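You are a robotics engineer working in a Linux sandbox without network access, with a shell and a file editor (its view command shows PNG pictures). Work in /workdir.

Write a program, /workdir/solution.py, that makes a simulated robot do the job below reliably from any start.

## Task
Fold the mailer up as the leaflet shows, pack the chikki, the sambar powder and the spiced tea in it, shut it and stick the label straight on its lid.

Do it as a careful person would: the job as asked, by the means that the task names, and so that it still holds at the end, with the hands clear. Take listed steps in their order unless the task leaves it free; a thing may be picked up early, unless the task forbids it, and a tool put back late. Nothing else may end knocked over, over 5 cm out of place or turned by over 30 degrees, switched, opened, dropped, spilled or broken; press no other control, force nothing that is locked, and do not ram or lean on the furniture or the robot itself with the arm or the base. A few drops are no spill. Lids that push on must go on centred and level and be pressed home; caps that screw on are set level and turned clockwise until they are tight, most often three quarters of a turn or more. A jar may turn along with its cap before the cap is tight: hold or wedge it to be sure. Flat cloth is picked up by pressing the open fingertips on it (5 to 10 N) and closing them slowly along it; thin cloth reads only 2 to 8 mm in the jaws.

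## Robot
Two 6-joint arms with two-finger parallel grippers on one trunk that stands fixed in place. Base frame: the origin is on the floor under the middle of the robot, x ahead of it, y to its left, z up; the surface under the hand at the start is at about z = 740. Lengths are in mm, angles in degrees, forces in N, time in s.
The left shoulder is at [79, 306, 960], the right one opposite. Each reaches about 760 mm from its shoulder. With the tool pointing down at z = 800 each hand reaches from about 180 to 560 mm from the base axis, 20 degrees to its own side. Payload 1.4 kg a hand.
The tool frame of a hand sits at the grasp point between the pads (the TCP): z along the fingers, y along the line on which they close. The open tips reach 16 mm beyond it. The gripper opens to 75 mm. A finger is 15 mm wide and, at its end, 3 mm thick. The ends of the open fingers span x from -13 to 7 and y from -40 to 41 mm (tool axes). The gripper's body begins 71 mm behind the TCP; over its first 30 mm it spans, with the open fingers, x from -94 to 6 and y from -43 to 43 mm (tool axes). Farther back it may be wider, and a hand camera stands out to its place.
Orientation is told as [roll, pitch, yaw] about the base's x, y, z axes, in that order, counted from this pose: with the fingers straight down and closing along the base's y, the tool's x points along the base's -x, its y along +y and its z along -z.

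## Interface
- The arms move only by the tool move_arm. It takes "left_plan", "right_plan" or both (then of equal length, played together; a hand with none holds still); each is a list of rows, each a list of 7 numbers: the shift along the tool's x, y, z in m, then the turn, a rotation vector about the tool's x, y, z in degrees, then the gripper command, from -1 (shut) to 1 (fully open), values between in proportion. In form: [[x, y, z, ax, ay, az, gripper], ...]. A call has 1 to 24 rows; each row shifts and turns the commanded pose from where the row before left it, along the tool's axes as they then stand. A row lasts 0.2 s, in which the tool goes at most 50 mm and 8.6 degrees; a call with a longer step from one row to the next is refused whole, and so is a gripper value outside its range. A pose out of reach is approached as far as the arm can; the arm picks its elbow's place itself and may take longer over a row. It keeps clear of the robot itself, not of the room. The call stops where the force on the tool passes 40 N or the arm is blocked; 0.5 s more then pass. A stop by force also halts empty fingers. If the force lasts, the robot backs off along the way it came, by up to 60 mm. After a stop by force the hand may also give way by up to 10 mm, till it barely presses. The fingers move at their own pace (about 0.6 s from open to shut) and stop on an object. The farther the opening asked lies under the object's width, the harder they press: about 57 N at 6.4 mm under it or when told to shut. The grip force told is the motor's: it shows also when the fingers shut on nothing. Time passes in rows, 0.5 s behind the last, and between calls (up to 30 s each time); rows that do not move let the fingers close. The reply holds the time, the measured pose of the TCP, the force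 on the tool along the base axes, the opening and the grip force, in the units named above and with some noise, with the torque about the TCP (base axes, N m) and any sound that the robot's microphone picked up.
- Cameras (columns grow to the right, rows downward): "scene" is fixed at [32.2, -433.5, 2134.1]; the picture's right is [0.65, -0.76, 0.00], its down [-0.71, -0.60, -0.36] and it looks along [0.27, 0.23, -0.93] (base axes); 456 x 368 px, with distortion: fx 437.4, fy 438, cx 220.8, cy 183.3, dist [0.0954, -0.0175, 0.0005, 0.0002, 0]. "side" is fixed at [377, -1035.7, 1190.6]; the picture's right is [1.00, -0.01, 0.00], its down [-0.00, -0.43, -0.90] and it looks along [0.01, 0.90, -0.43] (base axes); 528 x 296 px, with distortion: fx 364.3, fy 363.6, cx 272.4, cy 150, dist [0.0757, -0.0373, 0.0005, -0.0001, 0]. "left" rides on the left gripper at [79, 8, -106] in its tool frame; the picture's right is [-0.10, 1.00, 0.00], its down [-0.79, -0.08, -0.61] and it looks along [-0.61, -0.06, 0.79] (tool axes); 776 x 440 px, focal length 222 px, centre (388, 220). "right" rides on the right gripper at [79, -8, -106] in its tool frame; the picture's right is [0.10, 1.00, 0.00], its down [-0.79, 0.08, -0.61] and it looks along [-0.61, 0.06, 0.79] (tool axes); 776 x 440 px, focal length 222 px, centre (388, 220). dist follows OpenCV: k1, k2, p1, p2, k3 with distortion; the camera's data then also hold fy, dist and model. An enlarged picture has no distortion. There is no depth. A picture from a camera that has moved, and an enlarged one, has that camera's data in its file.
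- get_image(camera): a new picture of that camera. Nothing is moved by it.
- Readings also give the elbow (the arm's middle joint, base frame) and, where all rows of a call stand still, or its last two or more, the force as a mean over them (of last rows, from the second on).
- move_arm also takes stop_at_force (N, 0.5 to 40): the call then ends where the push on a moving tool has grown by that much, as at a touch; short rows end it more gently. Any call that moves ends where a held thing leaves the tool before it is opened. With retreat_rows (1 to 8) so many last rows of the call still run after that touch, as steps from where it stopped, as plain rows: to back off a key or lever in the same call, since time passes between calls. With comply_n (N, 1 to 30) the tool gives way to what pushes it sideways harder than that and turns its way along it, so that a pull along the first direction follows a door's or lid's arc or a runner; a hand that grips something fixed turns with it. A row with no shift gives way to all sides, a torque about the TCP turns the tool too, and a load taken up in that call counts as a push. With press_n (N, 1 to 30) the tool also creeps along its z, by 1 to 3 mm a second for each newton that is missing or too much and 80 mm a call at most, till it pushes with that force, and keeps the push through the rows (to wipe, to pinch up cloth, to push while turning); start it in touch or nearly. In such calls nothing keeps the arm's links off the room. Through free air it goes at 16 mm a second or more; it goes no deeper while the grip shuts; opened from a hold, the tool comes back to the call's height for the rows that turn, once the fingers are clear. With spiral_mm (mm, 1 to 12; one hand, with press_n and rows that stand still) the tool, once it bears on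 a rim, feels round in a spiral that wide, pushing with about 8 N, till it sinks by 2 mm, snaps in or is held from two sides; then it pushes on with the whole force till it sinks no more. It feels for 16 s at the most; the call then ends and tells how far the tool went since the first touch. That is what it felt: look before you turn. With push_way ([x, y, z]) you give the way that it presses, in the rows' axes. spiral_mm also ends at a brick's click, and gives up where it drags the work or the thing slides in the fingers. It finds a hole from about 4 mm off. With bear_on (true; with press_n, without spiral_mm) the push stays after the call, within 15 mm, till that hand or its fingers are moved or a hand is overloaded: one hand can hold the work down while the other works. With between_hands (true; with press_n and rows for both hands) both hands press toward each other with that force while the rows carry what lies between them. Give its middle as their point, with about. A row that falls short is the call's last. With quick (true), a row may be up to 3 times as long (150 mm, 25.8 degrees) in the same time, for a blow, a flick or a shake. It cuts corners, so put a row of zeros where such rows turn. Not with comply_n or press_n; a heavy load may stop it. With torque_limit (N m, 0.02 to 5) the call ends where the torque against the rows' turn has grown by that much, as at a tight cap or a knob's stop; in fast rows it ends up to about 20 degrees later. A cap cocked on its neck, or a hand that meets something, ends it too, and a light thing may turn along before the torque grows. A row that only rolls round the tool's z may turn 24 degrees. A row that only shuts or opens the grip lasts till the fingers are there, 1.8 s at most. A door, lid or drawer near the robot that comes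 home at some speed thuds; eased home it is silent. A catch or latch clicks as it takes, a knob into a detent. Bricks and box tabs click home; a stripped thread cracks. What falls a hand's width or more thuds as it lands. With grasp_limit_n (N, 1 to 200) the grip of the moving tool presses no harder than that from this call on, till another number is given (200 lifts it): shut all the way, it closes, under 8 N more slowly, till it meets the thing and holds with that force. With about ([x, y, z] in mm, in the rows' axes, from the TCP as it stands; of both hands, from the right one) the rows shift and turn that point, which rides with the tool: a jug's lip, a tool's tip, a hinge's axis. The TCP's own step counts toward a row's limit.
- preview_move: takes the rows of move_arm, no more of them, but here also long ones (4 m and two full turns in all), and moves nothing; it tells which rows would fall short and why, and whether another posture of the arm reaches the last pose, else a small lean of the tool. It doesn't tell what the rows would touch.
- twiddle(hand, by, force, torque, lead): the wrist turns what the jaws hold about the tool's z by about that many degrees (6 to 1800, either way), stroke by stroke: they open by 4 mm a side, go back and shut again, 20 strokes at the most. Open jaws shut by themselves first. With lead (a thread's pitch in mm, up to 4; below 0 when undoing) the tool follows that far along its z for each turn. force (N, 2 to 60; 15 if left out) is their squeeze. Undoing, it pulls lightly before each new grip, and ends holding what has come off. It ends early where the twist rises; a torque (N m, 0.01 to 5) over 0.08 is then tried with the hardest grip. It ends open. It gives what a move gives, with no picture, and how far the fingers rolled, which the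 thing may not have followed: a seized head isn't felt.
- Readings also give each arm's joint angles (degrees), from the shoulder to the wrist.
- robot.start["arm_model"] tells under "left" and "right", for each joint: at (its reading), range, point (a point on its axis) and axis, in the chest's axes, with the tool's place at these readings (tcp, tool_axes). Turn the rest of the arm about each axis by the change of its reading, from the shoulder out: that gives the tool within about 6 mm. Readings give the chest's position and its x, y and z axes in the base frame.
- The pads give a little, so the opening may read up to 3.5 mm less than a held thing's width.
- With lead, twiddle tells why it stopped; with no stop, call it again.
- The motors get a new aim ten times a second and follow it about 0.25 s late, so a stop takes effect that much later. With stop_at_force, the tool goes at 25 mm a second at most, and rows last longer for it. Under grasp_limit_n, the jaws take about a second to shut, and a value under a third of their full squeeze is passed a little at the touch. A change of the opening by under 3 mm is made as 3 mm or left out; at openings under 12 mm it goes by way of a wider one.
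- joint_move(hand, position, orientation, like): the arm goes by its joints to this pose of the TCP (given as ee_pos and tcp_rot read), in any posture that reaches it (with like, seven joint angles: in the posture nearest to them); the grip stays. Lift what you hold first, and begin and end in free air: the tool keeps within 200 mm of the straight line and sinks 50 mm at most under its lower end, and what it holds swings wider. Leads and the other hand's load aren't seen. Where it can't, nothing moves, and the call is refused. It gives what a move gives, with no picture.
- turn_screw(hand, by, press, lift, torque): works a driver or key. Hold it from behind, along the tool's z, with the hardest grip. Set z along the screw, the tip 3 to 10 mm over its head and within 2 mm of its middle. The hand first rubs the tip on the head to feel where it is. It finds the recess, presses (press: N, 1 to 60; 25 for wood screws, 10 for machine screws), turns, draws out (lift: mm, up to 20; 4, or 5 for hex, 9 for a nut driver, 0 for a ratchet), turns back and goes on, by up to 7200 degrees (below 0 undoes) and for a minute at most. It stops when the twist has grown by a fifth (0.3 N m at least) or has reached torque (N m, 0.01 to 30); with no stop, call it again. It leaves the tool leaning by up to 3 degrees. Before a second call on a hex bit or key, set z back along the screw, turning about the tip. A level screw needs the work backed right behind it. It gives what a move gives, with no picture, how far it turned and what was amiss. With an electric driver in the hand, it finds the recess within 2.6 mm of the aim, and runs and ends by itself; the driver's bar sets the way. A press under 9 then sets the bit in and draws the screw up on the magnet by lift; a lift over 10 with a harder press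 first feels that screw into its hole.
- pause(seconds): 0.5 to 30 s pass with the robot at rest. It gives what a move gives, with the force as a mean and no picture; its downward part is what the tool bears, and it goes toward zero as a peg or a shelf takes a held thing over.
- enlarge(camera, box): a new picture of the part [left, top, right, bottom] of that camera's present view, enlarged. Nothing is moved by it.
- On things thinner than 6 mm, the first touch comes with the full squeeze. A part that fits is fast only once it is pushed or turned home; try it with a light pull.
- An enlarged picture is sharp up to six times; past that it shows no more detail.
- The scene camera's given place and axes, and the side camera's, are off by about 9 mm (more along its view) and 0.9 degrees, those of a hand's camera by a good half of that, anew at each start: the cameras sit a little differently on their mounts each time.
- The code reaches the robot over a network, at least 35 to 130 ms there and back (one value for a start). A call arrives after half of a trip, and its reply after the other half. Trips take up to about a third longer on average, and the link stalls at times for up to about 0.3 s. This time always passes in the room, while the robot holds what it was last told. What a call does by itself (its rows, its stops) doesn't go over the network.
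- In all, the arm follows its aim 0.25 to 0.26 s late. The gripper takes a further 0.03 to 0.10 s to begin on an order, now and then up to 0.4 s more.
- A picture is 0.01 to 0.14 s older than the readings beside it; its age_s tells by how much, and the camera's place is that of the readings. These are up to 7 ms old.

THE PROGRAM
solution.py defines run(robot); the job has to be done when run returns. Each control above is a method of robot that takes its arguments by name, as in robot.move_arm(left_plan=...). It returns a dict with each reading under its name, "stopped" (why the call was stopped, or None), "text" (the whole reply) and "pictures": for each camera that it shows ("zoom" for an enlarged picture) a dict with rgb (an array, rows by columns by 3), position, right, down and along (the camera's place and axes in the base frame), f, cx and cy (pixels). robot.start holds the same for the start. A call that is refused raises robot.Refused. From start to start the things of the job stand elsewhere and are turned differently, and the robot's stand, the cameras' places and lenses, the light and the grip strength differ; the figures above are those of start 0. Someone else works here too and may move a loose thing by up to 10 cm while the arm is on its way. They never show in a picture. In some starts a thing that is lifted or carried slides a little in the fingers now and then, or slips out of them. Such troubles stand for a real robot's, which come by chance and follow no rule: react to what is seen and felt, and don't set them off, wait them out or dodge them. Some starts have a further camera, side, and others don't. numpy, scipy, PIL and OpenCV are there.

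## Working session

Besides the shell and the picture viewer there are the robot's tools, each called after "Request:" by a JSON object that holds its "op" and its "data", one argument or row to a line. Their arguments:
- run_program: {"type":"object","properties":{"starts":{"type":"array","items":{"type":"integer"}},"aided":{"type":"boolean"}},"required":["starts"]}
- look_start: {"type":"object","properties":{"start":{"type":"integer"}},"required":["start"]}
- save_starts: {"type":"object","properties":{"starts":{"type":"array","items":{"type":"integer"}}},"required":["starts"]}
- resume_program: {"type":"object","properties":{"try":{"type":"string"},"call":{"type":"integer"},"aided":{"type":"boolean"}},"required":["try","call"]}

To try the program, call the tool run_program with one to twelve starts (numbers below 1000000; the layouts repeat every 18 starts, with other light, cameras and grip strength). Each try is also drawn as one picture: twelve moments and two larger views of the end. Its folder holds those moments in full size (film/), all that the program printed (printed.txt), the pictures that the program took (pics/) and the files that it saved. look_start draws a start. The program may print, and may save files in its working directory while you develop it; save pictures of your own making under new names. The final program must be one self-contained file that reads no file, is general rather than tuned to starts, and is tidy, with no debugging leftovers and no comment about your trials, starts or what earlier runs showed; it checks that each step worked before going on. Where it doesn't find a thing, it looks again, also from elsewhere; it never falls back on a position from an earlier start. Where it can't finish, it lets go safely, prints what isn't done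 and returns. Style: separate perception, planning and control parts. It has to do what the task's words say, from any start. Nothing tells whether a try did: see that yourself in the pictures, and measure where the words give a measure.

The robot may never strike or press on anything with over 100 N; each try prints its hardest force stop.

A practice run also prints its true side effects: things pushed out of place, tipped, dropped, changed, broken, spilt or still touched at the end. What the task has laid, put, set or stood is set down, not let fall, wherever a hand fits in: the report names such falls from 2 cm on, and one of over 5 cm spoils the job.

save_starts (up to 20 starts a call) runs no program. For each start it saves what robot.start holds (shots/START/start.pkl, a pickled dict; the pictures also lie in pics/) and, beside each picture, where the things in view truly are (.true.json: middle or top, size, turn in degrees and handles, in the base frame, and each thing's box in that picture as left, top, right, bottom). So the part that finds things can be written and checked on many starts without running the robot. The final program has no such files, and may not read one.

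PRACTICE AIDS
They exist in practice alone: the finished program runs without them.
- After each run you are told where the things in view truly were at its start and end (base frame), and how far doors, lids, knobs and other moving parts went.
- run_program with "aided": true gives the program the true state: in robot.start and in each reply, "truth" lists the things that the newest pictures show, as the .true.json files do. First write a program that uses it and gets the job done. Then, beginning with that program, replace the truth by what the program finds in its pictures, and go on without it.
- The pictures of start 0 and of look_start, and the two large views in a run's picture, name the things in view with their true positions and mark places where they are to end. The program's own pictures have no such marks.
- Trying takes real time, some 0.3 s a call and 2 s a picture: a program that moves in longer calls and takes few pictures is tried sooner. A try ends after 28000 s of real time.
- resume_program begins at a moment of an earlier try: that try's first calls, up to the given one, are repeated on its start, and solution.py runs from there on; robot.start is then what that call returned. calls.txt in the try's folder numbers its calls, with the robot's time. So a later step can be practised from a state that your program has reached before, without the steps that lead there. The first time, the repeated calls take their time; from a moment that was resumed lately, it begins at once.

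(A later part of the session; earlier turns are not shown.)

View /workdir/viz/m.png

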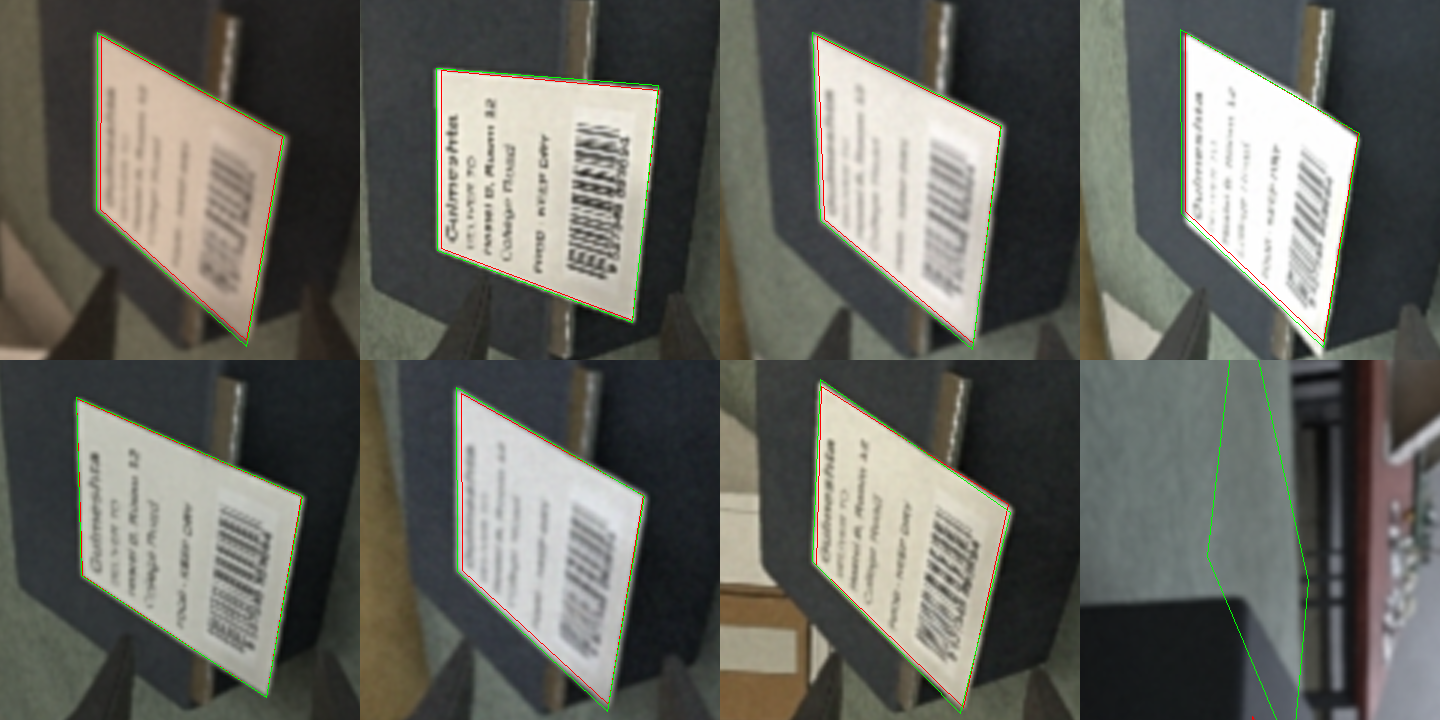

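```bash
cd /workdir && wc -l parts/* && cat parts/70_job.py
```

```text
   119 parts/10_geometry.py
    77 parts/15_mailer.py
   126 parts/20_kinematics.py
    49 parts/25_shapes.py
   104 parts/30_camera.py
   101 parts/32_sketch.py
   166 parts/34_belief.py
   188 parts/36_things.py
   238 parts/38_scene.py
   118 parts/40_room.py
   162 parts/42_aims.py
   606 parts/44_manoeuvres.py
   190 parts/46_layout.py
   141 parts/50_control.py
   307 parts/55_crew.py
   222 parts/60_things.py
   282 parts/62_walls.py
   157 parts/64_lid.py
    94 parts/70_job.py
  3447 total


# ============================================================================
# The job, in the leaflet's order
# ============================================================================

def fold(crew, what, name, wanted, enough, action, *arguments):
    """Repeats an action till a crease stands at the wanted angle."""
    crew.ensure(what, lambda: crew.angles[name] > wanted, lambda: action(crew, *arguments), 3,
                lambda: crew.angles[name] > enough)


def find_everything(crew):
    crew.ensure("finding the things", lambda: crew.scene.surveyed, lambda: survey(crew), 2)


def fold_front_and_back(crew):
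    move_for(crew, foresee_front_and_back(*crew.hands), 0.1)
    for side in SIDES:
        fold(crew, "starting a side wall", ("inner", side), 7, 4, start_panel, ("inner", side))
    fold(crew, "starting the front wall", "front", 8, 5, start_panel, "front")
    fold(crew, "folding the front wall", "front", 82.5, 70, fold_front)
    fold(crew, "starting the back wall", "back", 9, 6, start_panel, "back")
    fold(crew, "folding the back wall", "back", 62, 54, fold_back)


def fold_ears(crew):
    move_for(crew, foresee_sides(*crew.hands, crew.angles), 0.3)
    for hand in (crew.right, crew.left):
        for name in ears(-hand.sign):
            fold(crew, "folding an ear", name, 62, 54, fold_ear, hand, name)


def fold_sides(crew):
    def loose():
        return [hand for hand in (crew.right, crew.left) if not rolled(crew.angles, -hand.sign)]

    def roll():
        hand = loose()[0]
        fold(crew, "raising a side wall", ("outer", -hand.sign), 35, 25, raise_side, hand)
        roll_side(crew, hand)
        if crew.doubts and not loose():
            crew.release(crew.other(hand))
            crew.inspect(crew.other(hand), seated(hand.sign), 4)

    crew.ensure("rolling the side walls", lambda: not loose(), roll, 7)
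    if not crew.doubts:
        crew.scene.lock({"base": 0, "front": 89.5, "back": 89.5})


def pack_cartons(crew):
    scene = crew.scene
    crew.depth = 50
    move_for(crew, foresee_lid(*crew.hands, crew.angles), 0.1)
    for name in BERTHS:
        aside = spare_targets(crew, name, needed_ground(scene.ground, [crew.frame], crew.angles, crew.needed))
        crew.ensure(f"packing the {name}", lambda: name in scene.packed,
                    lambda: move_carton(crew, name, lambda hand: berths(name), aside), 10)


def close_lid(crew):
    fold(crew, "raising the lid", "lid", -10, -20, raise_lid)
    for hand in (crew.right, crew.left):
        fold(crew, "folding a wing", ("wing", -hand.sign), 45, 25, fold_wing, hand)
        fold(crew, "folding a wing on", ("wing", -hand.sign), 85, 80, roll_wing, hand)
    fold(crew, "folding the flap", "flap", 52, 42, fold_flap)
    fold(crew, "shutting the lid", "lid", 83, 80, shut_lid)


def label_lid(crew):
    crew.scene.label_margin = 0
    crew.ensure("sticking the label on", lambda: crew.scene.label is not None, lambda: stick_label(crew), 3)
    skew = wrap(heading(crew.scene.label[:, 0]), 180)
    if abs(skew) > 5:
        raise Unfinished(f"the label is {abs(skew):.0f} degrees askew")


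STEPS = {"find the things": find_everything, "fold the front and back walls": fold_front_and_back,
         "fold the ears": fold_ears, "fold the side walls": fold_sides, "pack the cartons": pack_cartons,
         "shut the lid": close_lid, "stick the label straight on the lid": label_lid}


def run(robot):
    crew, left_to_do = Crew(robot), list(STEPS)
    try:
        while left_to_do:
            STEPS[left_to_do[0]](crew)
            left_to_do.pop(0)
    except Unfinished as what:
        print(f"Failed: {what}. Not done: {'; '.join(left_to_do)}.")
    if crew.carry is not None:
        crew.carry.variant = (*crew.carry.variant[:-1], crew.carry.source)
        crew.attempt("putting a carton back", lambda: set_down(crew))
    crew.stand_clear()
```

```bash
cd /workdir && cat parts/64_lid.py && cat parts/38_scene.py
```

```text
# ============================================================================
# Control: closing the lid and labelling it
# ============================================================================

def wall_holder(crew, hand):
    side = -hand.sign
    return Press(hand, crew.angles, [(side * 95.5, y, WALL_TOP) for y in (0, -20, -40)], walls(side))


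def load_holder(crew, hand):
    """A hand bears on the topmost carton in the box, out of the way of the wings."""
    middle, level = BERTHS["spiced tea"]
    top = CARD + level + CARTONS["spiced tea"][2]
    return Press(hand, crew.angles, [(middle + x, y, top) for x in (-13, 0, 13) for y in (-15, 0)], ["base"])


def fold_on_lid(crew, fold, holder, hold):
    """Folds a wing or the flap, or only stands the lid up."""
    hand, angles = fold.hand, crew.angles
    crew.engage(fold, holder, 15)

    def ready(gap, out=0):
        return fold.aim(angles["lid"], angles[fold.name], gap, out)

    crew.approach(hand, lambda: ready(34, 42))
    crew.go(hand, ready(34, 35), gain=0.8)
    crew.go(hand, ready(34), gain=0.5, step=20)
    crew.grip(hand, ready(0), rows=3)
    way, (lid, rest) = fold.way(), fold.end()
    for part in (way[0:3], way[2:5], way[4:7]):
        shapes = [shape for a, b in zip(part, part[1:]) for shape in np.linspace(a, b, 5)[1:]]
        crew.go(hand, *[fold.aim(*shape) for shape in shapes], gain=0.3, turn=7)
    require(hand.gap > 1, "the card has slipped out")
    crew.wait(hold)
    crew.go(hand, *[fold.aim(*shape) for shape in np.linspace(way[-1], (fold.leave, rest), 9)[1:]], turn=7)
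    crew.wait(3)
    crew.insist(hand, fold.aim(lid, rest), *[fold.aim(lid, rest, 34)] * 3, fold.aim(lid, rest, 34, 40))
    crew.inspect(hand, {fold.name: rest, "lid": lid}, 7)


def raise_lid(crew):
    fold = make_room(crew, *[LidRaise(hand, crew.angles) for hand in crew.hands])
    fold_on_lid(crew, fold, wall_holder(crew, crew.other(fold.hand)), 0.5)


def fold_wing(crew, hand):
    fold = make_room(crew, LidFold(hand, crew.angles, ("wing", -hand.sign)))
    fold_on_lid(crew, fold, load_holder(crew, crew.other(hand)), 2)


def fold_flap(crew):
    fold_on_lid(crew, make_room(crew, LidFold(crew.right, crew.angles, "flap")), wall_holder(crew, crew.left), 3)


def roll_wing(crew, hand):
    roll = crew.engage(make_room(crew, WingRoll(hand, crew.angles)), load_holder(crew, crew.other(hand)), 15)
    crew.approach(hand, lambda: roll.ready(35))
    crew.go(hand, roll.ready(), gain=0.8)
    lid, stops = crew.angles["lid"], [crew.angles[roll.wing]] + roll.way() + [roll.TOP]
    for a, b in zip(stops, stops[1:]):
        crew.go(hand, *[roll.aim(roll.shape(angle, lid)) for angle in np.linspace(a, b, 4)[1:]], gain=0.6, step=8)
    crew.wait(4)
    free = roll.aim(roll.shape(88, lid), load=0)
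    crew.ease_off(hand, roll.aim(roll.shape(roll.TOP, lid)), roll.aim(roll.shape(135, lid), load=0.5),
                  roll.aim(roll.shape(120, lid), load=0, gap=60), step=15)
    crew.go(hand, free, free.moved((roll.side * 50, 0, 20)), step=15)
    crew.inspect(hand, {roll.wing: 91}, 6, crew.short_of({roll.wing: 91}))


def shut_lid(crew):
    hand = crew.right
    shut = crew.engage(make_room(crew, Shut(hand, crew.angles)), wall_holder(crew, crew.left), 15)
    if crew.angles["lid"] < 62:
        crew.approach(hand, lambda: shut.ready(25))
        crew.go(hand, shut.ready(10), gain=0.8)
        for aim, _ in shut.way():
            crew.go(hand, aim, gain=0.4, step=5)
    else:  # only the flap within the front wall keeps the lid so low
        crew.approach(hand, lambda: shut.press(70, 85, 0, 35))
        crew.go(hand, shut.press(70, 85, 0, 10), gain=0.8)
    crew.go(hand, shut.press(80, 85, 1.4), gain=0.5, step=8)
    crew.go(hand, shut.press(90, 95, 1.4), shut.press(90, 95, 3), step=4)
    crew.wait(4)
    home = crew.miss(hand, shut.press(90, 95, 0))[2] < 4
    crew.go(hand, shut.press(90, 95, 0), shut.press(90, 95, 0, 70))
    crew.release(crew.left)
    crew.scene.expect({"flap": 90 if home else 102}, 3, 4 if home else 12)
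    expected = {"lid": 90 if home else 73}
    crew.inspect(hand, expected, 2.5 if home else 5, crew.short_of(expected))


def take_label(crew):
    """Pinches the label's free end and peels it off the feeder."""
    scene = crew.scene

    def source():
        return crew.local(scene.feeder @ LABEL_ON_FEEDER)

    stick = plan_stick(crew.hands, crew.frame, crew.angles, source(), scene.blocks())
    hand = stick.hand
    crew.make_way(crew.other(hand), stick.sweep(crew.frame))
    crew.approach(hand, lambda: stick.grip(40, 35, 10).into(source()))
    label, share = scene.find_label(scene.feeder @ LABEL_ON_FEEDER)
    require(share > 0.3, "the label isn't on its feeder")
    label = crew.local(label)
    crew.go(hand, stick.grip(26, 25).into(label), gain=0.8)
    crew.go(hand, stick.grip(26).into(label), gain=0.8, step=10)
    crew.go(hand, *[stick.grip(0).into(label)] * 5)
    hand.load, crew.stick = stick.load(), stick
    crew.go(hand, *[stick.grip(0, 0, up).moved(EY * y).into(label) for up, y in ((10, 1), (25, 5), (45, 12), (70, 12))],
            step=5)


def lay_label(crew, stick):
    """Lowers the label from its far end on; the other hand pins that end while the fingers slide off the near one."""
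    hand, other = stick.hand, crew.other(stick.hand)
    pin = label_presser(other, crew.angles, 28)
    crew.choose(pin, stick.low_sweep(crew.frame))
    crew.swing(hand, stick.lay(58).moved(EZ * 25))
    crew.scene.look(hand)
    for up in (12, 6):
        crew.go(hand, stick.lay(58).moved(EZ * up), gain=0.8)
    for up in (54, 45, 32, 20):
        crew.go(hand, stick.lay(up), gain=0.5, step=4)
    crew.swing(other, pin.aim().moved(EZ * 10).backed(40), make_way=False)
    crew.go(other, pin.aim().moved(EZ * 10), gain=0.8)
    crew.go(other, pin.aim(), pin.aim().pressing(8), step=4)
    other.hold, hand.load, crew.stick = pin, None, None
    crew.go(hand, stick.lay(12), *[stick.lay(12, 12)] * 4)
    crew.go(hand, stick.lay(12, 12, 20), step=3)
    crew.go(hand, stick.lay(12, 12, 50), step=6)
    crew.park(hand)


def smooth_label(crew, hand):
    """Presses the label on, from its far end to its near one."""
    for y in (0, -20, -36):
        aim = label_presser(hand, crew.angles, y)
        crew.choose(aim)
        aim = aim.aim()
        crew.go(hand, crew.here(hand), crew.here(hand).moved(EZ * 14), aim.moved(EZ * 14), step=12)
        crew.go(hand, aim, aim.pressing(8), step=4)
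    crew.release(hand)


def stick_label(crew):
    if crew.stick is None:
        take_label(crew)
    stick = crew.stick
    lay_label(crew, stick)
    smooth_label(crew, crew.other(stick.hand))
    crew.scene.expect({}, 0)
    crew.approach(stick.hand, lambda: Aim((0, -20, WALL_TOP + 60), stance(-90), 75))
    label, share = crew.scene.find_label(crew.frame @ LABEL_ON_LID, 10, 12)
    crew.scene.label = crew.local(label) if share > 0.4 else None


# ============================================================================
# Perception: the whole scene, kept up to date by looks
# ============================================================================

class Shot:
    """A picture of a hand's camera, with the arm's posture at the time."""

    def __init__(self, picture, hand):
        self.view, self.hand = View(picture), hand
        self.q = hand.linkage.solve(camera_pose(picture) @ inverse(hand.errors.mount))[0]

    def camera(self):
        return self.hand.errors.true_tcp(self.q) @ self.hand.errors.true_mount()

    def colours(self):
        return Colours(self.view, self.camera())


class Scene:
    """The mailer's pose and crease angles, the other things, and the arms' own errors."""

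    def __init__(self, robot, hands):
        self.robot, self.hands = robot, hands
        self.belief = Belief([hand.errors for hand in hands])
        self.frame, self.angles, self.palettes = np.eye(4), {}, {}
        self.ground = self.feeder = self.leaflet = self.label = None
        self.surveyed, self.label_margin = False, 10
        self.cartons, self.packed = {}, set()  # the blocks of those on the table; the names of those in the box
        self.doubts = {}  # for each side wall whose tabs weren't heard to click, the shape that it may spring to
        self.place_mailer(pose((400, 40, 740), rot(EZ * -90)), 300, 90)

    def fixed(self):
        """The blocks that stay where they are: the feeder with its label's free end, then the leaflet."""
        if self.feeder is None:
            return []
        size = FEEDER + (4, 34, 4) + self.label_margin * vec(0.6, 1, 0.8)
        return [Block(self.feeder @ pose((0, -15 - self.label_margin / 2, 0)), size)] + [self.leaflet] * bool(self.leaflet)

    def blocks(self, but=None):
        return self.fixed() + [block for name, block in self.cartons.items() if name != but]

    def neighbours(self, name):
        """The blocks round a carton, with the room under the label's free end left open."""
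        label = Block(self.feeder @ LABEL_ON_FEEDER @ pose((0, 0, -8)), LABEL + (14, 14, 16))
        return [Block(self.feeder, FEEDER + 4), label] + self.blocks(but=name)[1:]

    def publish(self):
        self.frame[:] = self.belief.frame
        self.angles.update(self.belief.angles)
        for hand in self.hands:
            hand.rebase()

    def place_mailer(self, frame, shift, turn):
        self.belief.assume([0, 1, 3], [*frame[:2, 3], heading(frame[:, 0])], [shift, shift, turn])
        self.publish()

    def expect(self, angles, spread, shift=2.0):
        """Takes in what a manoeuvre should have done, and that it may have shifted the mailer."""
        for name, angle in angles.items():
            self.belief.expect(name, angle, spread)
        self.belief.loosen(shift, shift / 2.5)
        self.publish()

    def lock(self, angles):
        for name, angle in angles.items():
            self.belief.lock(name, angle)
        self.publish()

    def expect_lid(self, back, slope, others):
        """Takes in what a hand that holds the lid tells: roughly the back wall's angle, better the lid's own slope."""
        belief, indices = self.belief, [self.belief.index(name) for name in ("back", "lid")]
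        belief.assume(indices, [back, slope - back], [8, 10])
        belief.observe(lambda: vec(belief.values[indices].sum()), vec(slope), 3.0, indices)
        self.expect(others, 4, 1.5)

    def snap(self, hand):
        shot = Shot(self.robot.get_image(camera=hand.name)["pictures"][hand.name], hand)
        view, hand.q = shot.view, shot.q
        self.belief.new_posture(hand.errors, shot.q)
        into_view = inverse(shot.camera())
        for each in self.hands:
            view.hide(apply(into_view, each.balls()), RADII)
        if hand in self.palettes:
            view.table, view.card = self.palettes[hand]
        else:
            seen = apply(into_view, np.mgrid[300:600:8, -450:450:8, 740:741].reshape(3, -1).T)
            view.learn_table(view.at(view.project(seen[view.shows(seen)])))
        return shot

    # ---- the mailer

    def trial(self, shot, start, prepare, rounds=8, scatter=None):
        """A fit from a changed belief: its evidence, its quality, its number of edge points, and its state."""
        belief = self.belief
        belief.values[:], belief.covariance = start[0], start[1].copy()
        prepare()
        fit = Fit(belief, shot.view, shot.hand.errors, shot.camera)
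        fit.learn_card()
        if scatter is not None:
            fit.scatter(scatter)
        fit.refine(1 if scatter is None else 0.6, rounds)
        matches = fit.sketch().matches()
        fit.accept()
        return ((matches - 0.4).sum(), matches.sum() / (len(matches) + 5), len(matches),
                (belief.values.copy(), belief.covariance))

    def fit(self, shot, guesses=()):
        """Fits the mailer to a shot; tells whether it was found, or None if too little of it should show.

        guesses: other crease angles that a manoeuvre may have left, if it failed.
        """
        belief, chance = self.belief, np.random.default_rng(0)
        start = belief.values.copy(), belief.covariance.copy()

        def suppose(guess):
            for name, angle in guess.items():
                belief.expect(name, angle, 8)

        def loosen():
            local = belief.part[shot.hand.errors][Errors.LOCAL]
            belief.loosen(5, 1.5, 6)
            belief.covariance[local, local] += vec(0.5, 0.5, 0.5, 2, 2, 2) ** 2

        def seek():
            place = Fit(belief, shot.view, shot.hand.errors, shot.camera).locate(belief.values[3] + np.r_[-36:37:4], 130)
            belief.assume([0, 1, 3], place, [12, 12, 4])

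        _, quality, count, state = best = self.trial(shot, start, lambda: None)
        if guesses:
            other = max((self.trial(shot, start, lambda: suppose(guess)) for guess in guesses), key=first)
            _, quality, count, state = other if other[0] > best[0] + 4 and other[1] > best[1] + 0.01 else best
        for index, prepare in enumerate([loosen, seek] + [loosen] * 6):
            if quality > (0.55 if index else 0.68) or count < 30:
                break
            _, better, points, found = self.trial(shot, start, prepare, 14, chance if index > 1 else None)
            if better - 0.12 > quality and points > count / 2:
                quality, state = better - 0.12, found
        belief.values[:], belief.covariance = state if quality > 0.38 else start
        self.publish()
        self.quality, self.points = quality, count
        return None if count < 60 and quality <= 0.38 else bool(quality > 0.38)

    def seek_mailer(self, shots, yaws, reach):
        """Finds the mailer anew in shots from above; tells whether it did."""
        belief = self.belief
        start = belief.values.copy(), belief.covariance.copy()
        for lead in shots:
            belief.values[:], belief.covariance = start[0], start[1].copy()
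            place = Fit(belief, lead.view, lead.hand.errors, lead.camera).locate(yaws, reach)
            belief.assume([0, 1, 3], place, [25, 25, 5])
            if all(self.fit(shot) for shot in sorted(shots, key=lambda shot: shot is not lead)):
                for shot in shots:
                    self.palettes.setdefault(shot.hand, (shot.view.table, shot.view.card))
                return True
        belief.values[:], belief.covariance = start
        self.publish()
        return False

    def look(self, hand, guesses=()):
        """Brings all up to date from a hand's camera; tells as fit does."""
        self.shot = shot = self.snap(hand)
        self.belief.loosen(0.3, 0.1, 1.2)
        both = [{**self.doubts[1], **self.doubts[-1], "back": 72}] if len(self.doubts) > 1 else []
        found = self.fit(shot, [*guesses, *self.doubts.values(), *both])
        if self.ground is not None:
            self.watch_things(shot.colours())
        return found

    def learn_fingertips(self, hand, shots):
        """Sets a camera's place on its hand right by where the open fingertips show."""
        view, tips = shots[0].view, [(5.7, side * 39.5, 16) for side in SIDES]

        def pixels():
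            return view.project(apply(inverse(hand.errors.true_mount()), tips)).ravel()

        seen = find_fingertips([shot.view for shot in shots], pixels().reshape(2, 2)).ravel()
        off = (seen - pixels()).reshape(2, 2)
        if np.abs(off[0] - off[1]).max() < 9:
            self.belief.observe(pixels, seen, 0.7, self.belief.part[hand.errors][Errors.MOUNT])
            self.publish()

    # ---- the other things

    def find_things(self, shots, names):
        """Maps the table, and finds the feeder, the leaflet and these cartons; tells what it didn't find."""
        sights, missing = [shot.colours() for shot in shots], []
        self.ground = Ground(sights, self.frame[2, 3])
        self.feeder, share = self.ground.feeder(sights)
        self.leaflet = self.ground.leaflet(sights, (self.feeder @ LABEL_ON_FEEDER)[:3, 3])
        for name in names:
            if not self.find_carton(sights, name):
                missing.append(name)
        return missing if share > 0.2 else missing + ["label"]

    def shows_in_box(self, sight, name):
        """Whether a carton's colour is seen through the opening of the folded box."""
        opening = apply(self.frame, np.mgrid[-80:81:4, -48:49:4, 58:59].reshape(3, -1).T)
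        folded = min(self.angles["outer", side] for side in SIDES) > 80
        return folded and sight.at(opening, sight.like[name]).mean() > 0.015

    def find_carton(self, sights, name, near=None, tumbled=False):
        if any(self.shows_in_box(sight, name) for sight in sights):
            self.packed.add(name)
            self.cartons.pop(name, None)
            return True
        block, share = self.ground.carton(sights, name, near, tumbled)
        if share > 0.22:
            self.cartons[name] = block
        return share > 0.22

    def watch_things(self, sight):
        """Seeks each thing anew where bare table shows in its place."""
        def gone(block):
            spots = apply(block.frame, (CORNERS * (0.5, 0.5, 0) + EZ * 0.7) * block.size)
            return sight.at(spots, sight.like["table"]).mean() > 0.4

        for name, block in list(self.cartons.items()):
            if gone(block):
                self.find_carton([sight], name, block.frame[:3, 3])
        if gone(Block(self.feeder, FEEDER)):
            frame, share = self.ground.feeder([sight], self.feeder[:3, 3])
            self.feeder = frame if share > 0.35 else self.feeder

    def sharpen_carton(self, name):
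        """Fits a carton to the last shot, which is from near by; tells whether it shows there."""
        sight, block = self.shot.colours(), self.cartons[name]
        frame, _, share = fit_outlines([Outline(sight, sight.evidence(name), block.size)], block.frame, 8, 12)
        if share > 0.3:
            self.cartons[name] = Block(frame, block.size)
        return share > 0.3

    def find_label(self, frame, shift=6, turn=5, rise=0):
        """The pose of the label, lying flat near this one, in the last shot; and how well it shows."""
        sight = self.shot.colours()
        found, _, share = fit_outlines([Outline(sight, sight.whiteness(frame), LABEL)], frame, shift, turn, rise)
        return found, share
```

```bash
cd /workdir && cat parts/36_things.py
```

```text
# ============================================================================
# Perception: the other things on the table
# ============================================================================

CARTONS = {"sambar powder": vec(85, 48, 22), "chikki": vec(90, 42, 18), "spiced tea": vec(70, 48, 22)}
FEEDER, LABEL = vec(120, 112, 73), vec(60, 90, 0)
LABEL_ON_FEEDER = pose((0, -40, 75))
CORNERS = np.array(list(itertools.product((-0.5, 0.5), (-0.5, 0.5), (0, 1))))
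FACES = np.array([(0, 2, 3, 1), (4, 5, 7, 6), (0, 1, 5, 4), (2, 6, 7, 3), (0, 4, 6, 2), (1, 3, 7, 5)])


def flat_poses(places):
    """Poses of rows of x, y, yaw and maybe z."""
    x, y, yaw, *z = np.moveaxis(np.asarray(places, float), -1, 0)
    result = np.tile(np.eye(4), x.shape + (1, 1))
    result[..., 2, 3] = sum(z)
    result[..., 0, :], result[..., 1, :] = (np.stack(row, -1) for row in (
        (cosd(yaw), -sind(yaw), 0 * x, x), (sind(yaw), cosd(yaw), 0 * x, y)))
    return result


class Colours:
    """For each pixel of a view, from 0 to 1: how much it looks like each kind of thing."""

    def __init__(self, view, camera):
        self.view, self.camera = view, camera
        self.relative = (view.rgb + 3) / np.float32(view.table + 3)
        red, green = np.moveaxis(tint(view.rgb) - tint(view.table), -1, 0)
        self.light = light = self.relative.mean(-1)
        self.like = {
            "sambar powder": step(red, 0.6, 0.95) * step(green - 0.7 * red, 0.25, 0),
            "chikki": step(green, 0.7, 1.1) * step(red, 0.85, 0.65) * step(red, -0.05, 0.1),
            "spiced tea": step(red, -0.2, -0.45) * step(green, -0.1, 0.1),
            "feeder": step(light, 0.85, 0.7) * step(green, -0.05, -0.11) * step(np.abs(red), 0.2, 0.1),
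            "table": step(np.hypot(red, green), 0.16, 0.09) * step(light, 0.4, 0.6) * step(light, 1.55, 1.35),
            "card": view.cardness(view.rgb) * step(light, 0.35, 0.5),
            "paper": step(self.relative.min(-1), 1.15, 1.4)}
        self.open = np.pad(view.robot_depth[2:-2, 2:-2] > 1000, 2)

    def at(self, points, image):
        """An image's values where these points of the base frame show; 0 where they don't."""
        seen = apply(inverse(self.camera), points)
        return self.view.at(self.view.project(seen), np.float32(image)) * self.view.shows(seen)

    def evidence(self, name):
        """Pixels speak for a thing by its colour, print filled in, and against it where the table or the card shows."""
        like = cv2.morphologyEx(np.float32(self.like[name]), cv2.MORPH_CLOSE, np.ones((7, 7)))
        return like - (1 - like) * np.maximum(self.like["table"], self.like["card"])

    def whiteness(self, frame):
        """Evidence for the label, judged by the lightest part of where it is believed to be."""
        light = self.relative.min(-1)
        white = np.percentile(self.at(apply(frame, LABEL * np.mgrid[-8:9, -8:9, :1].T / 16), light), 85)
        like = cv2.morphologyEx(np.float32(step(light / max(white, 0.8), 0.5, 0.8)), cv2.MORPH_CLOSE, np.ones((3, 3)))
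        return 2 * np.maximum(like, binary_erosion(binary_fill_holes(like > 0.3), iterations=2)) - 1


class Outline:
    """Sums up the evidence in one picture within the outline of a box that is carried by the pose sought."""

    PARTS = (np.arange(20)[:, None] + 0.5) / 20

    def __init__(self, colours, evidence, size, offset=np.eye(4)):
        self.view, self.camera, self.corners = colours.view, colours.camera, apply(offset, CORNERS * size)
        self.sums = np.cumsum(np.float32(evidence * colours.open), 1)

    def cover(self, frames):
        """For each pose: the evidence within the outline, summed along its rim, and the outline's area."""
        seen = inverse(self.camera) @ frames
        corners = self.corners @ np.swapaxes(seen[:, :3, :3], 1, 2) + seen[:, None, :3, 3]
        faces = self.view.project(corners)[:, FACES] - (0.5, 0)
        sides = np.roll(faces, -1, 2) - faces
        rims = self.view.at(faces[..., None, :] + sides[..., None, :] * self.PARTS, self.sums).mean(-1)
        areas = dot(faces[..., 0] + sides[..., 0] / 2, sides[..., 1])
        facing = (areas > 0) & (corners[..., 2] > 20).all(-1, keepdims=True)
        return dot(dot(rims, sides[..., 1]), facing), dot(areas, facing)


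def fit_outlines(outlines, frame, shift, turn, rise=0):
    """The pose, near this one and as level, that covers most evidence; that evidence; and its best share."""
    chance, middle, spread = np.random.default_rng(0), np.zeros((1, 4)), vec(shift, shift, turn, rise)
    for _ in range(24 if rise else 9):
        tries = np.vstack([middle, np.repeat(middle, 150 // len(middle), 0) + spread * chance.normal(size=(150, 4))])
        scores = sum(outline.cover(frame @ flat_poses(tries))[0] for outline in outlines)
        middle, spread = tries[np.argsort(-scores)[:5]], spread * (0.85 if rise else 0.55)
    found = frame @ flat_poses(middle[:1])
    totals, areas = np.hstack([outline.cover(found) for outline in outlines])
    return found[0], totals.sum(), (totals / (areas + 30)).max()


def find_front_edge(sights, level):
    """The pose of the table's front edge, with x onto the table: there the dark floor ends and the top begins.

    Where no edge shows, the table reaches under the robot's body.
    """
    x, yaw = np.mgrid[90:400:3, -30:31]
    frames = pose((0, 0, level)) @ flat_poses(np.stack([x, 0 * x, yaw], -1))
    line, score = np.c_[np.zeros(41), np.linspace(-400, 400, 41), np.zeros(41)], 0
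    for sight in sights:
        floor, top = (sight.at((line + EX * off) @ np.swapaxes(frames[..., :3, :3], -1, -2) + frames[..., None, :3, 3],
                               sight.light) for off in (-6, 6))
        score += (step(top / (floor + 1e-3), 1.3, 1.8) * (floor > 0)).sum(-1)
    return frames[np.unravel_index(score.argmax(), score.shape)] if score.max() > 20 else pose((150, 0, level))


class Ground:
    """The table top as a map, on which things are sought."""

    CELL, DEPTH = 6, 620
    GRID = np.mgrid[60:960:CELL, -750:750:CELL].transpose(1, 2, 0).astype(float)

    def __init__(self, sights, level):
        """sights: the Colours of some views."""
        self.level, self.edge = level, find_front_edge(sights, level)
        self.points = np.insert(self.GRID, 2, level, -1)
        self.on_table = np.abs(self.inside(self.points) - self.DEPTH / 2) < self.DEPTH / 2
        seen = np.max([each.at(self.points, each.like["table"]) for each in sights], 0) * self.on_table
        bare = cv2.medianBlur(np.uint8(seen > 0.4), 5)
        self.bare = cv2.distanceTransform(np.pad(bare, 1), cv2.DIST_L2, 5)[1:-1, 1:-1] * self.CELL

    def cell(self, points):
        return np.int32(((points[..., :2] - self.GRID[0, 0]) / self.CELL + 0.5).clip(0, vec(*self.bare.shape) - 1))

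    def inside(self, points):
        """How far behind the table's front edge these points lie."""
        return apply(inverse(self.edge), points)[..., 0]

    def spot(self, sights, name, height, width, near=None):
        """The place on the table that shows most of a thing's colour."""
        seen = sum(each.at(self.points + EZ * height, each.like[name]) for each in sights) * self.on_table
        if near is not None:
            seen *= np.linalg.norm(self.GRID - near[:2], axis=-1) < 170
        seen = cv2.GaussianBlur(seen, (0, 0), width / 3 / self.CELL)
        return pose(self.points[np.unravel_index(seen.argmax(), seen.shape)])

    def carton(self, sights, name, near=None, tumbled=False):
        """A carton, lying flat or, if it has tumbled, maybe on its side; and how well it shows."""
        start, found = self.spot(sights, name, 18, 50, near), []
        for size in [CARTONS[name]] + [CARTONS[name][[0, 2, 1]]] * tumbled:
            outlines = [Outline(each, each.evidence(name), size) for each in sights]
            frame, total, share = fit_outlines(outlines, start, 8, 60)
            found.append((total * (0.9 if found else 1), Block(frame, size), share))
        return max(found, key=first)[1:]

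    def feeder(self, sights, near=None):
        """The feeder's pose, with the label's free end toward its -y, and how well it shows."""
        outlines = [Outline(each, each.evidence("feeder"), FEEDER) for each in sights]
        frame, _, share = fit_outlines(outlines, self.spot(sights, "feeder", 30, 130, near), 20, 40)
        labels = [Outline(each, 2 * each.like["paper"] - 1, LABEL, LABEL_ON_FEEDER) for each in sights]
        turns = frame @ flat_poses([(0, 0, yaw) for yaw in (0, 90, 180, 270)])
        frame = turns[sum(label.cover(turns)[0] for label in labels).argmax()]
        return fit_outlines(outlines + labels, frame, 4, 3)[0], share

    def leaflet(self, sights, label):
        """The room that the leaflet takes up, leaning back from its foot; None if it isn't near."""
        white = np.zeros(self.GRID.shape[:2], bool)
        for each in sights:
            eye = each.camera[:3, 3]
            past_label = np.linalg.norm(np.cross(units(self.points - eye), label - eye), axis=-1) > 75
            white |= (each.at(self.points, each.like["paper"]) > 0.5) & past_label
        white &= (self.inside(self.points) > 300) & (np.abs(self.GRID[..., 1]) < 520)
        _, parts, stats, _ = cv2.connectedComponentsWithStats(np.uint8(white))
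        points = self.GRID[np.isin(parts, 1 + np.flatnonzero(stats[1:, 4] > 150))]
        if len(points) < 100:
            return None
        feet = []
        for yaw in range(-40, 41, 2):
            local = points @ rot(EZ * yaw)[:2, :2]
            foot = local[local[:, 0] < np.percentile(local[:, 0], 0.5) + 15]
            feet.append((len(foot), yaw, foot[:, 0].min(), foot[:, 1].min(), foot[:, 1].max()))
        _, yaw, x, low, high = max(feet)
        foot = pose(rotation=rot(EZ * yaw)) @ pose((x, (low + high) / 2, self.level), rot(EY * 20))
        return Block(foot @ pose((60, 0, 0)), (120, high - low + 20, 320))


def find_fingertips(views, expected):
    """Where the open fingers end in a hand's pictures: they alone are dark in all of them."""
    light = np.max([view.rgb[..., 0] / view.table[0] for view in views], 0)
    found = []
    for x, y in np.int32(expected):
        patch = cv2.resize(light[y - 25:y + 25, x - 30:x + 30], None, fx=4, fy=4)
        dark = np.uint8(patch < 0.6 * np.percentile(patch[-40:], 15) + 0.4 * np.percentile(patch[:60], 30))
        _, parts, stats, _ = cv2.connectedComponentsWithStats(dark)
        rows, columns = np.nonzero(parts == 1 + stats[1:, 4].argmax())
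        tip = vec(columns[rows < rows.min() + 3].mean() + 0.5, rows.min())
        found.append(vec(x - 30, y - 25) + tip / 4 - 0.5)
    return np.array(found)
```

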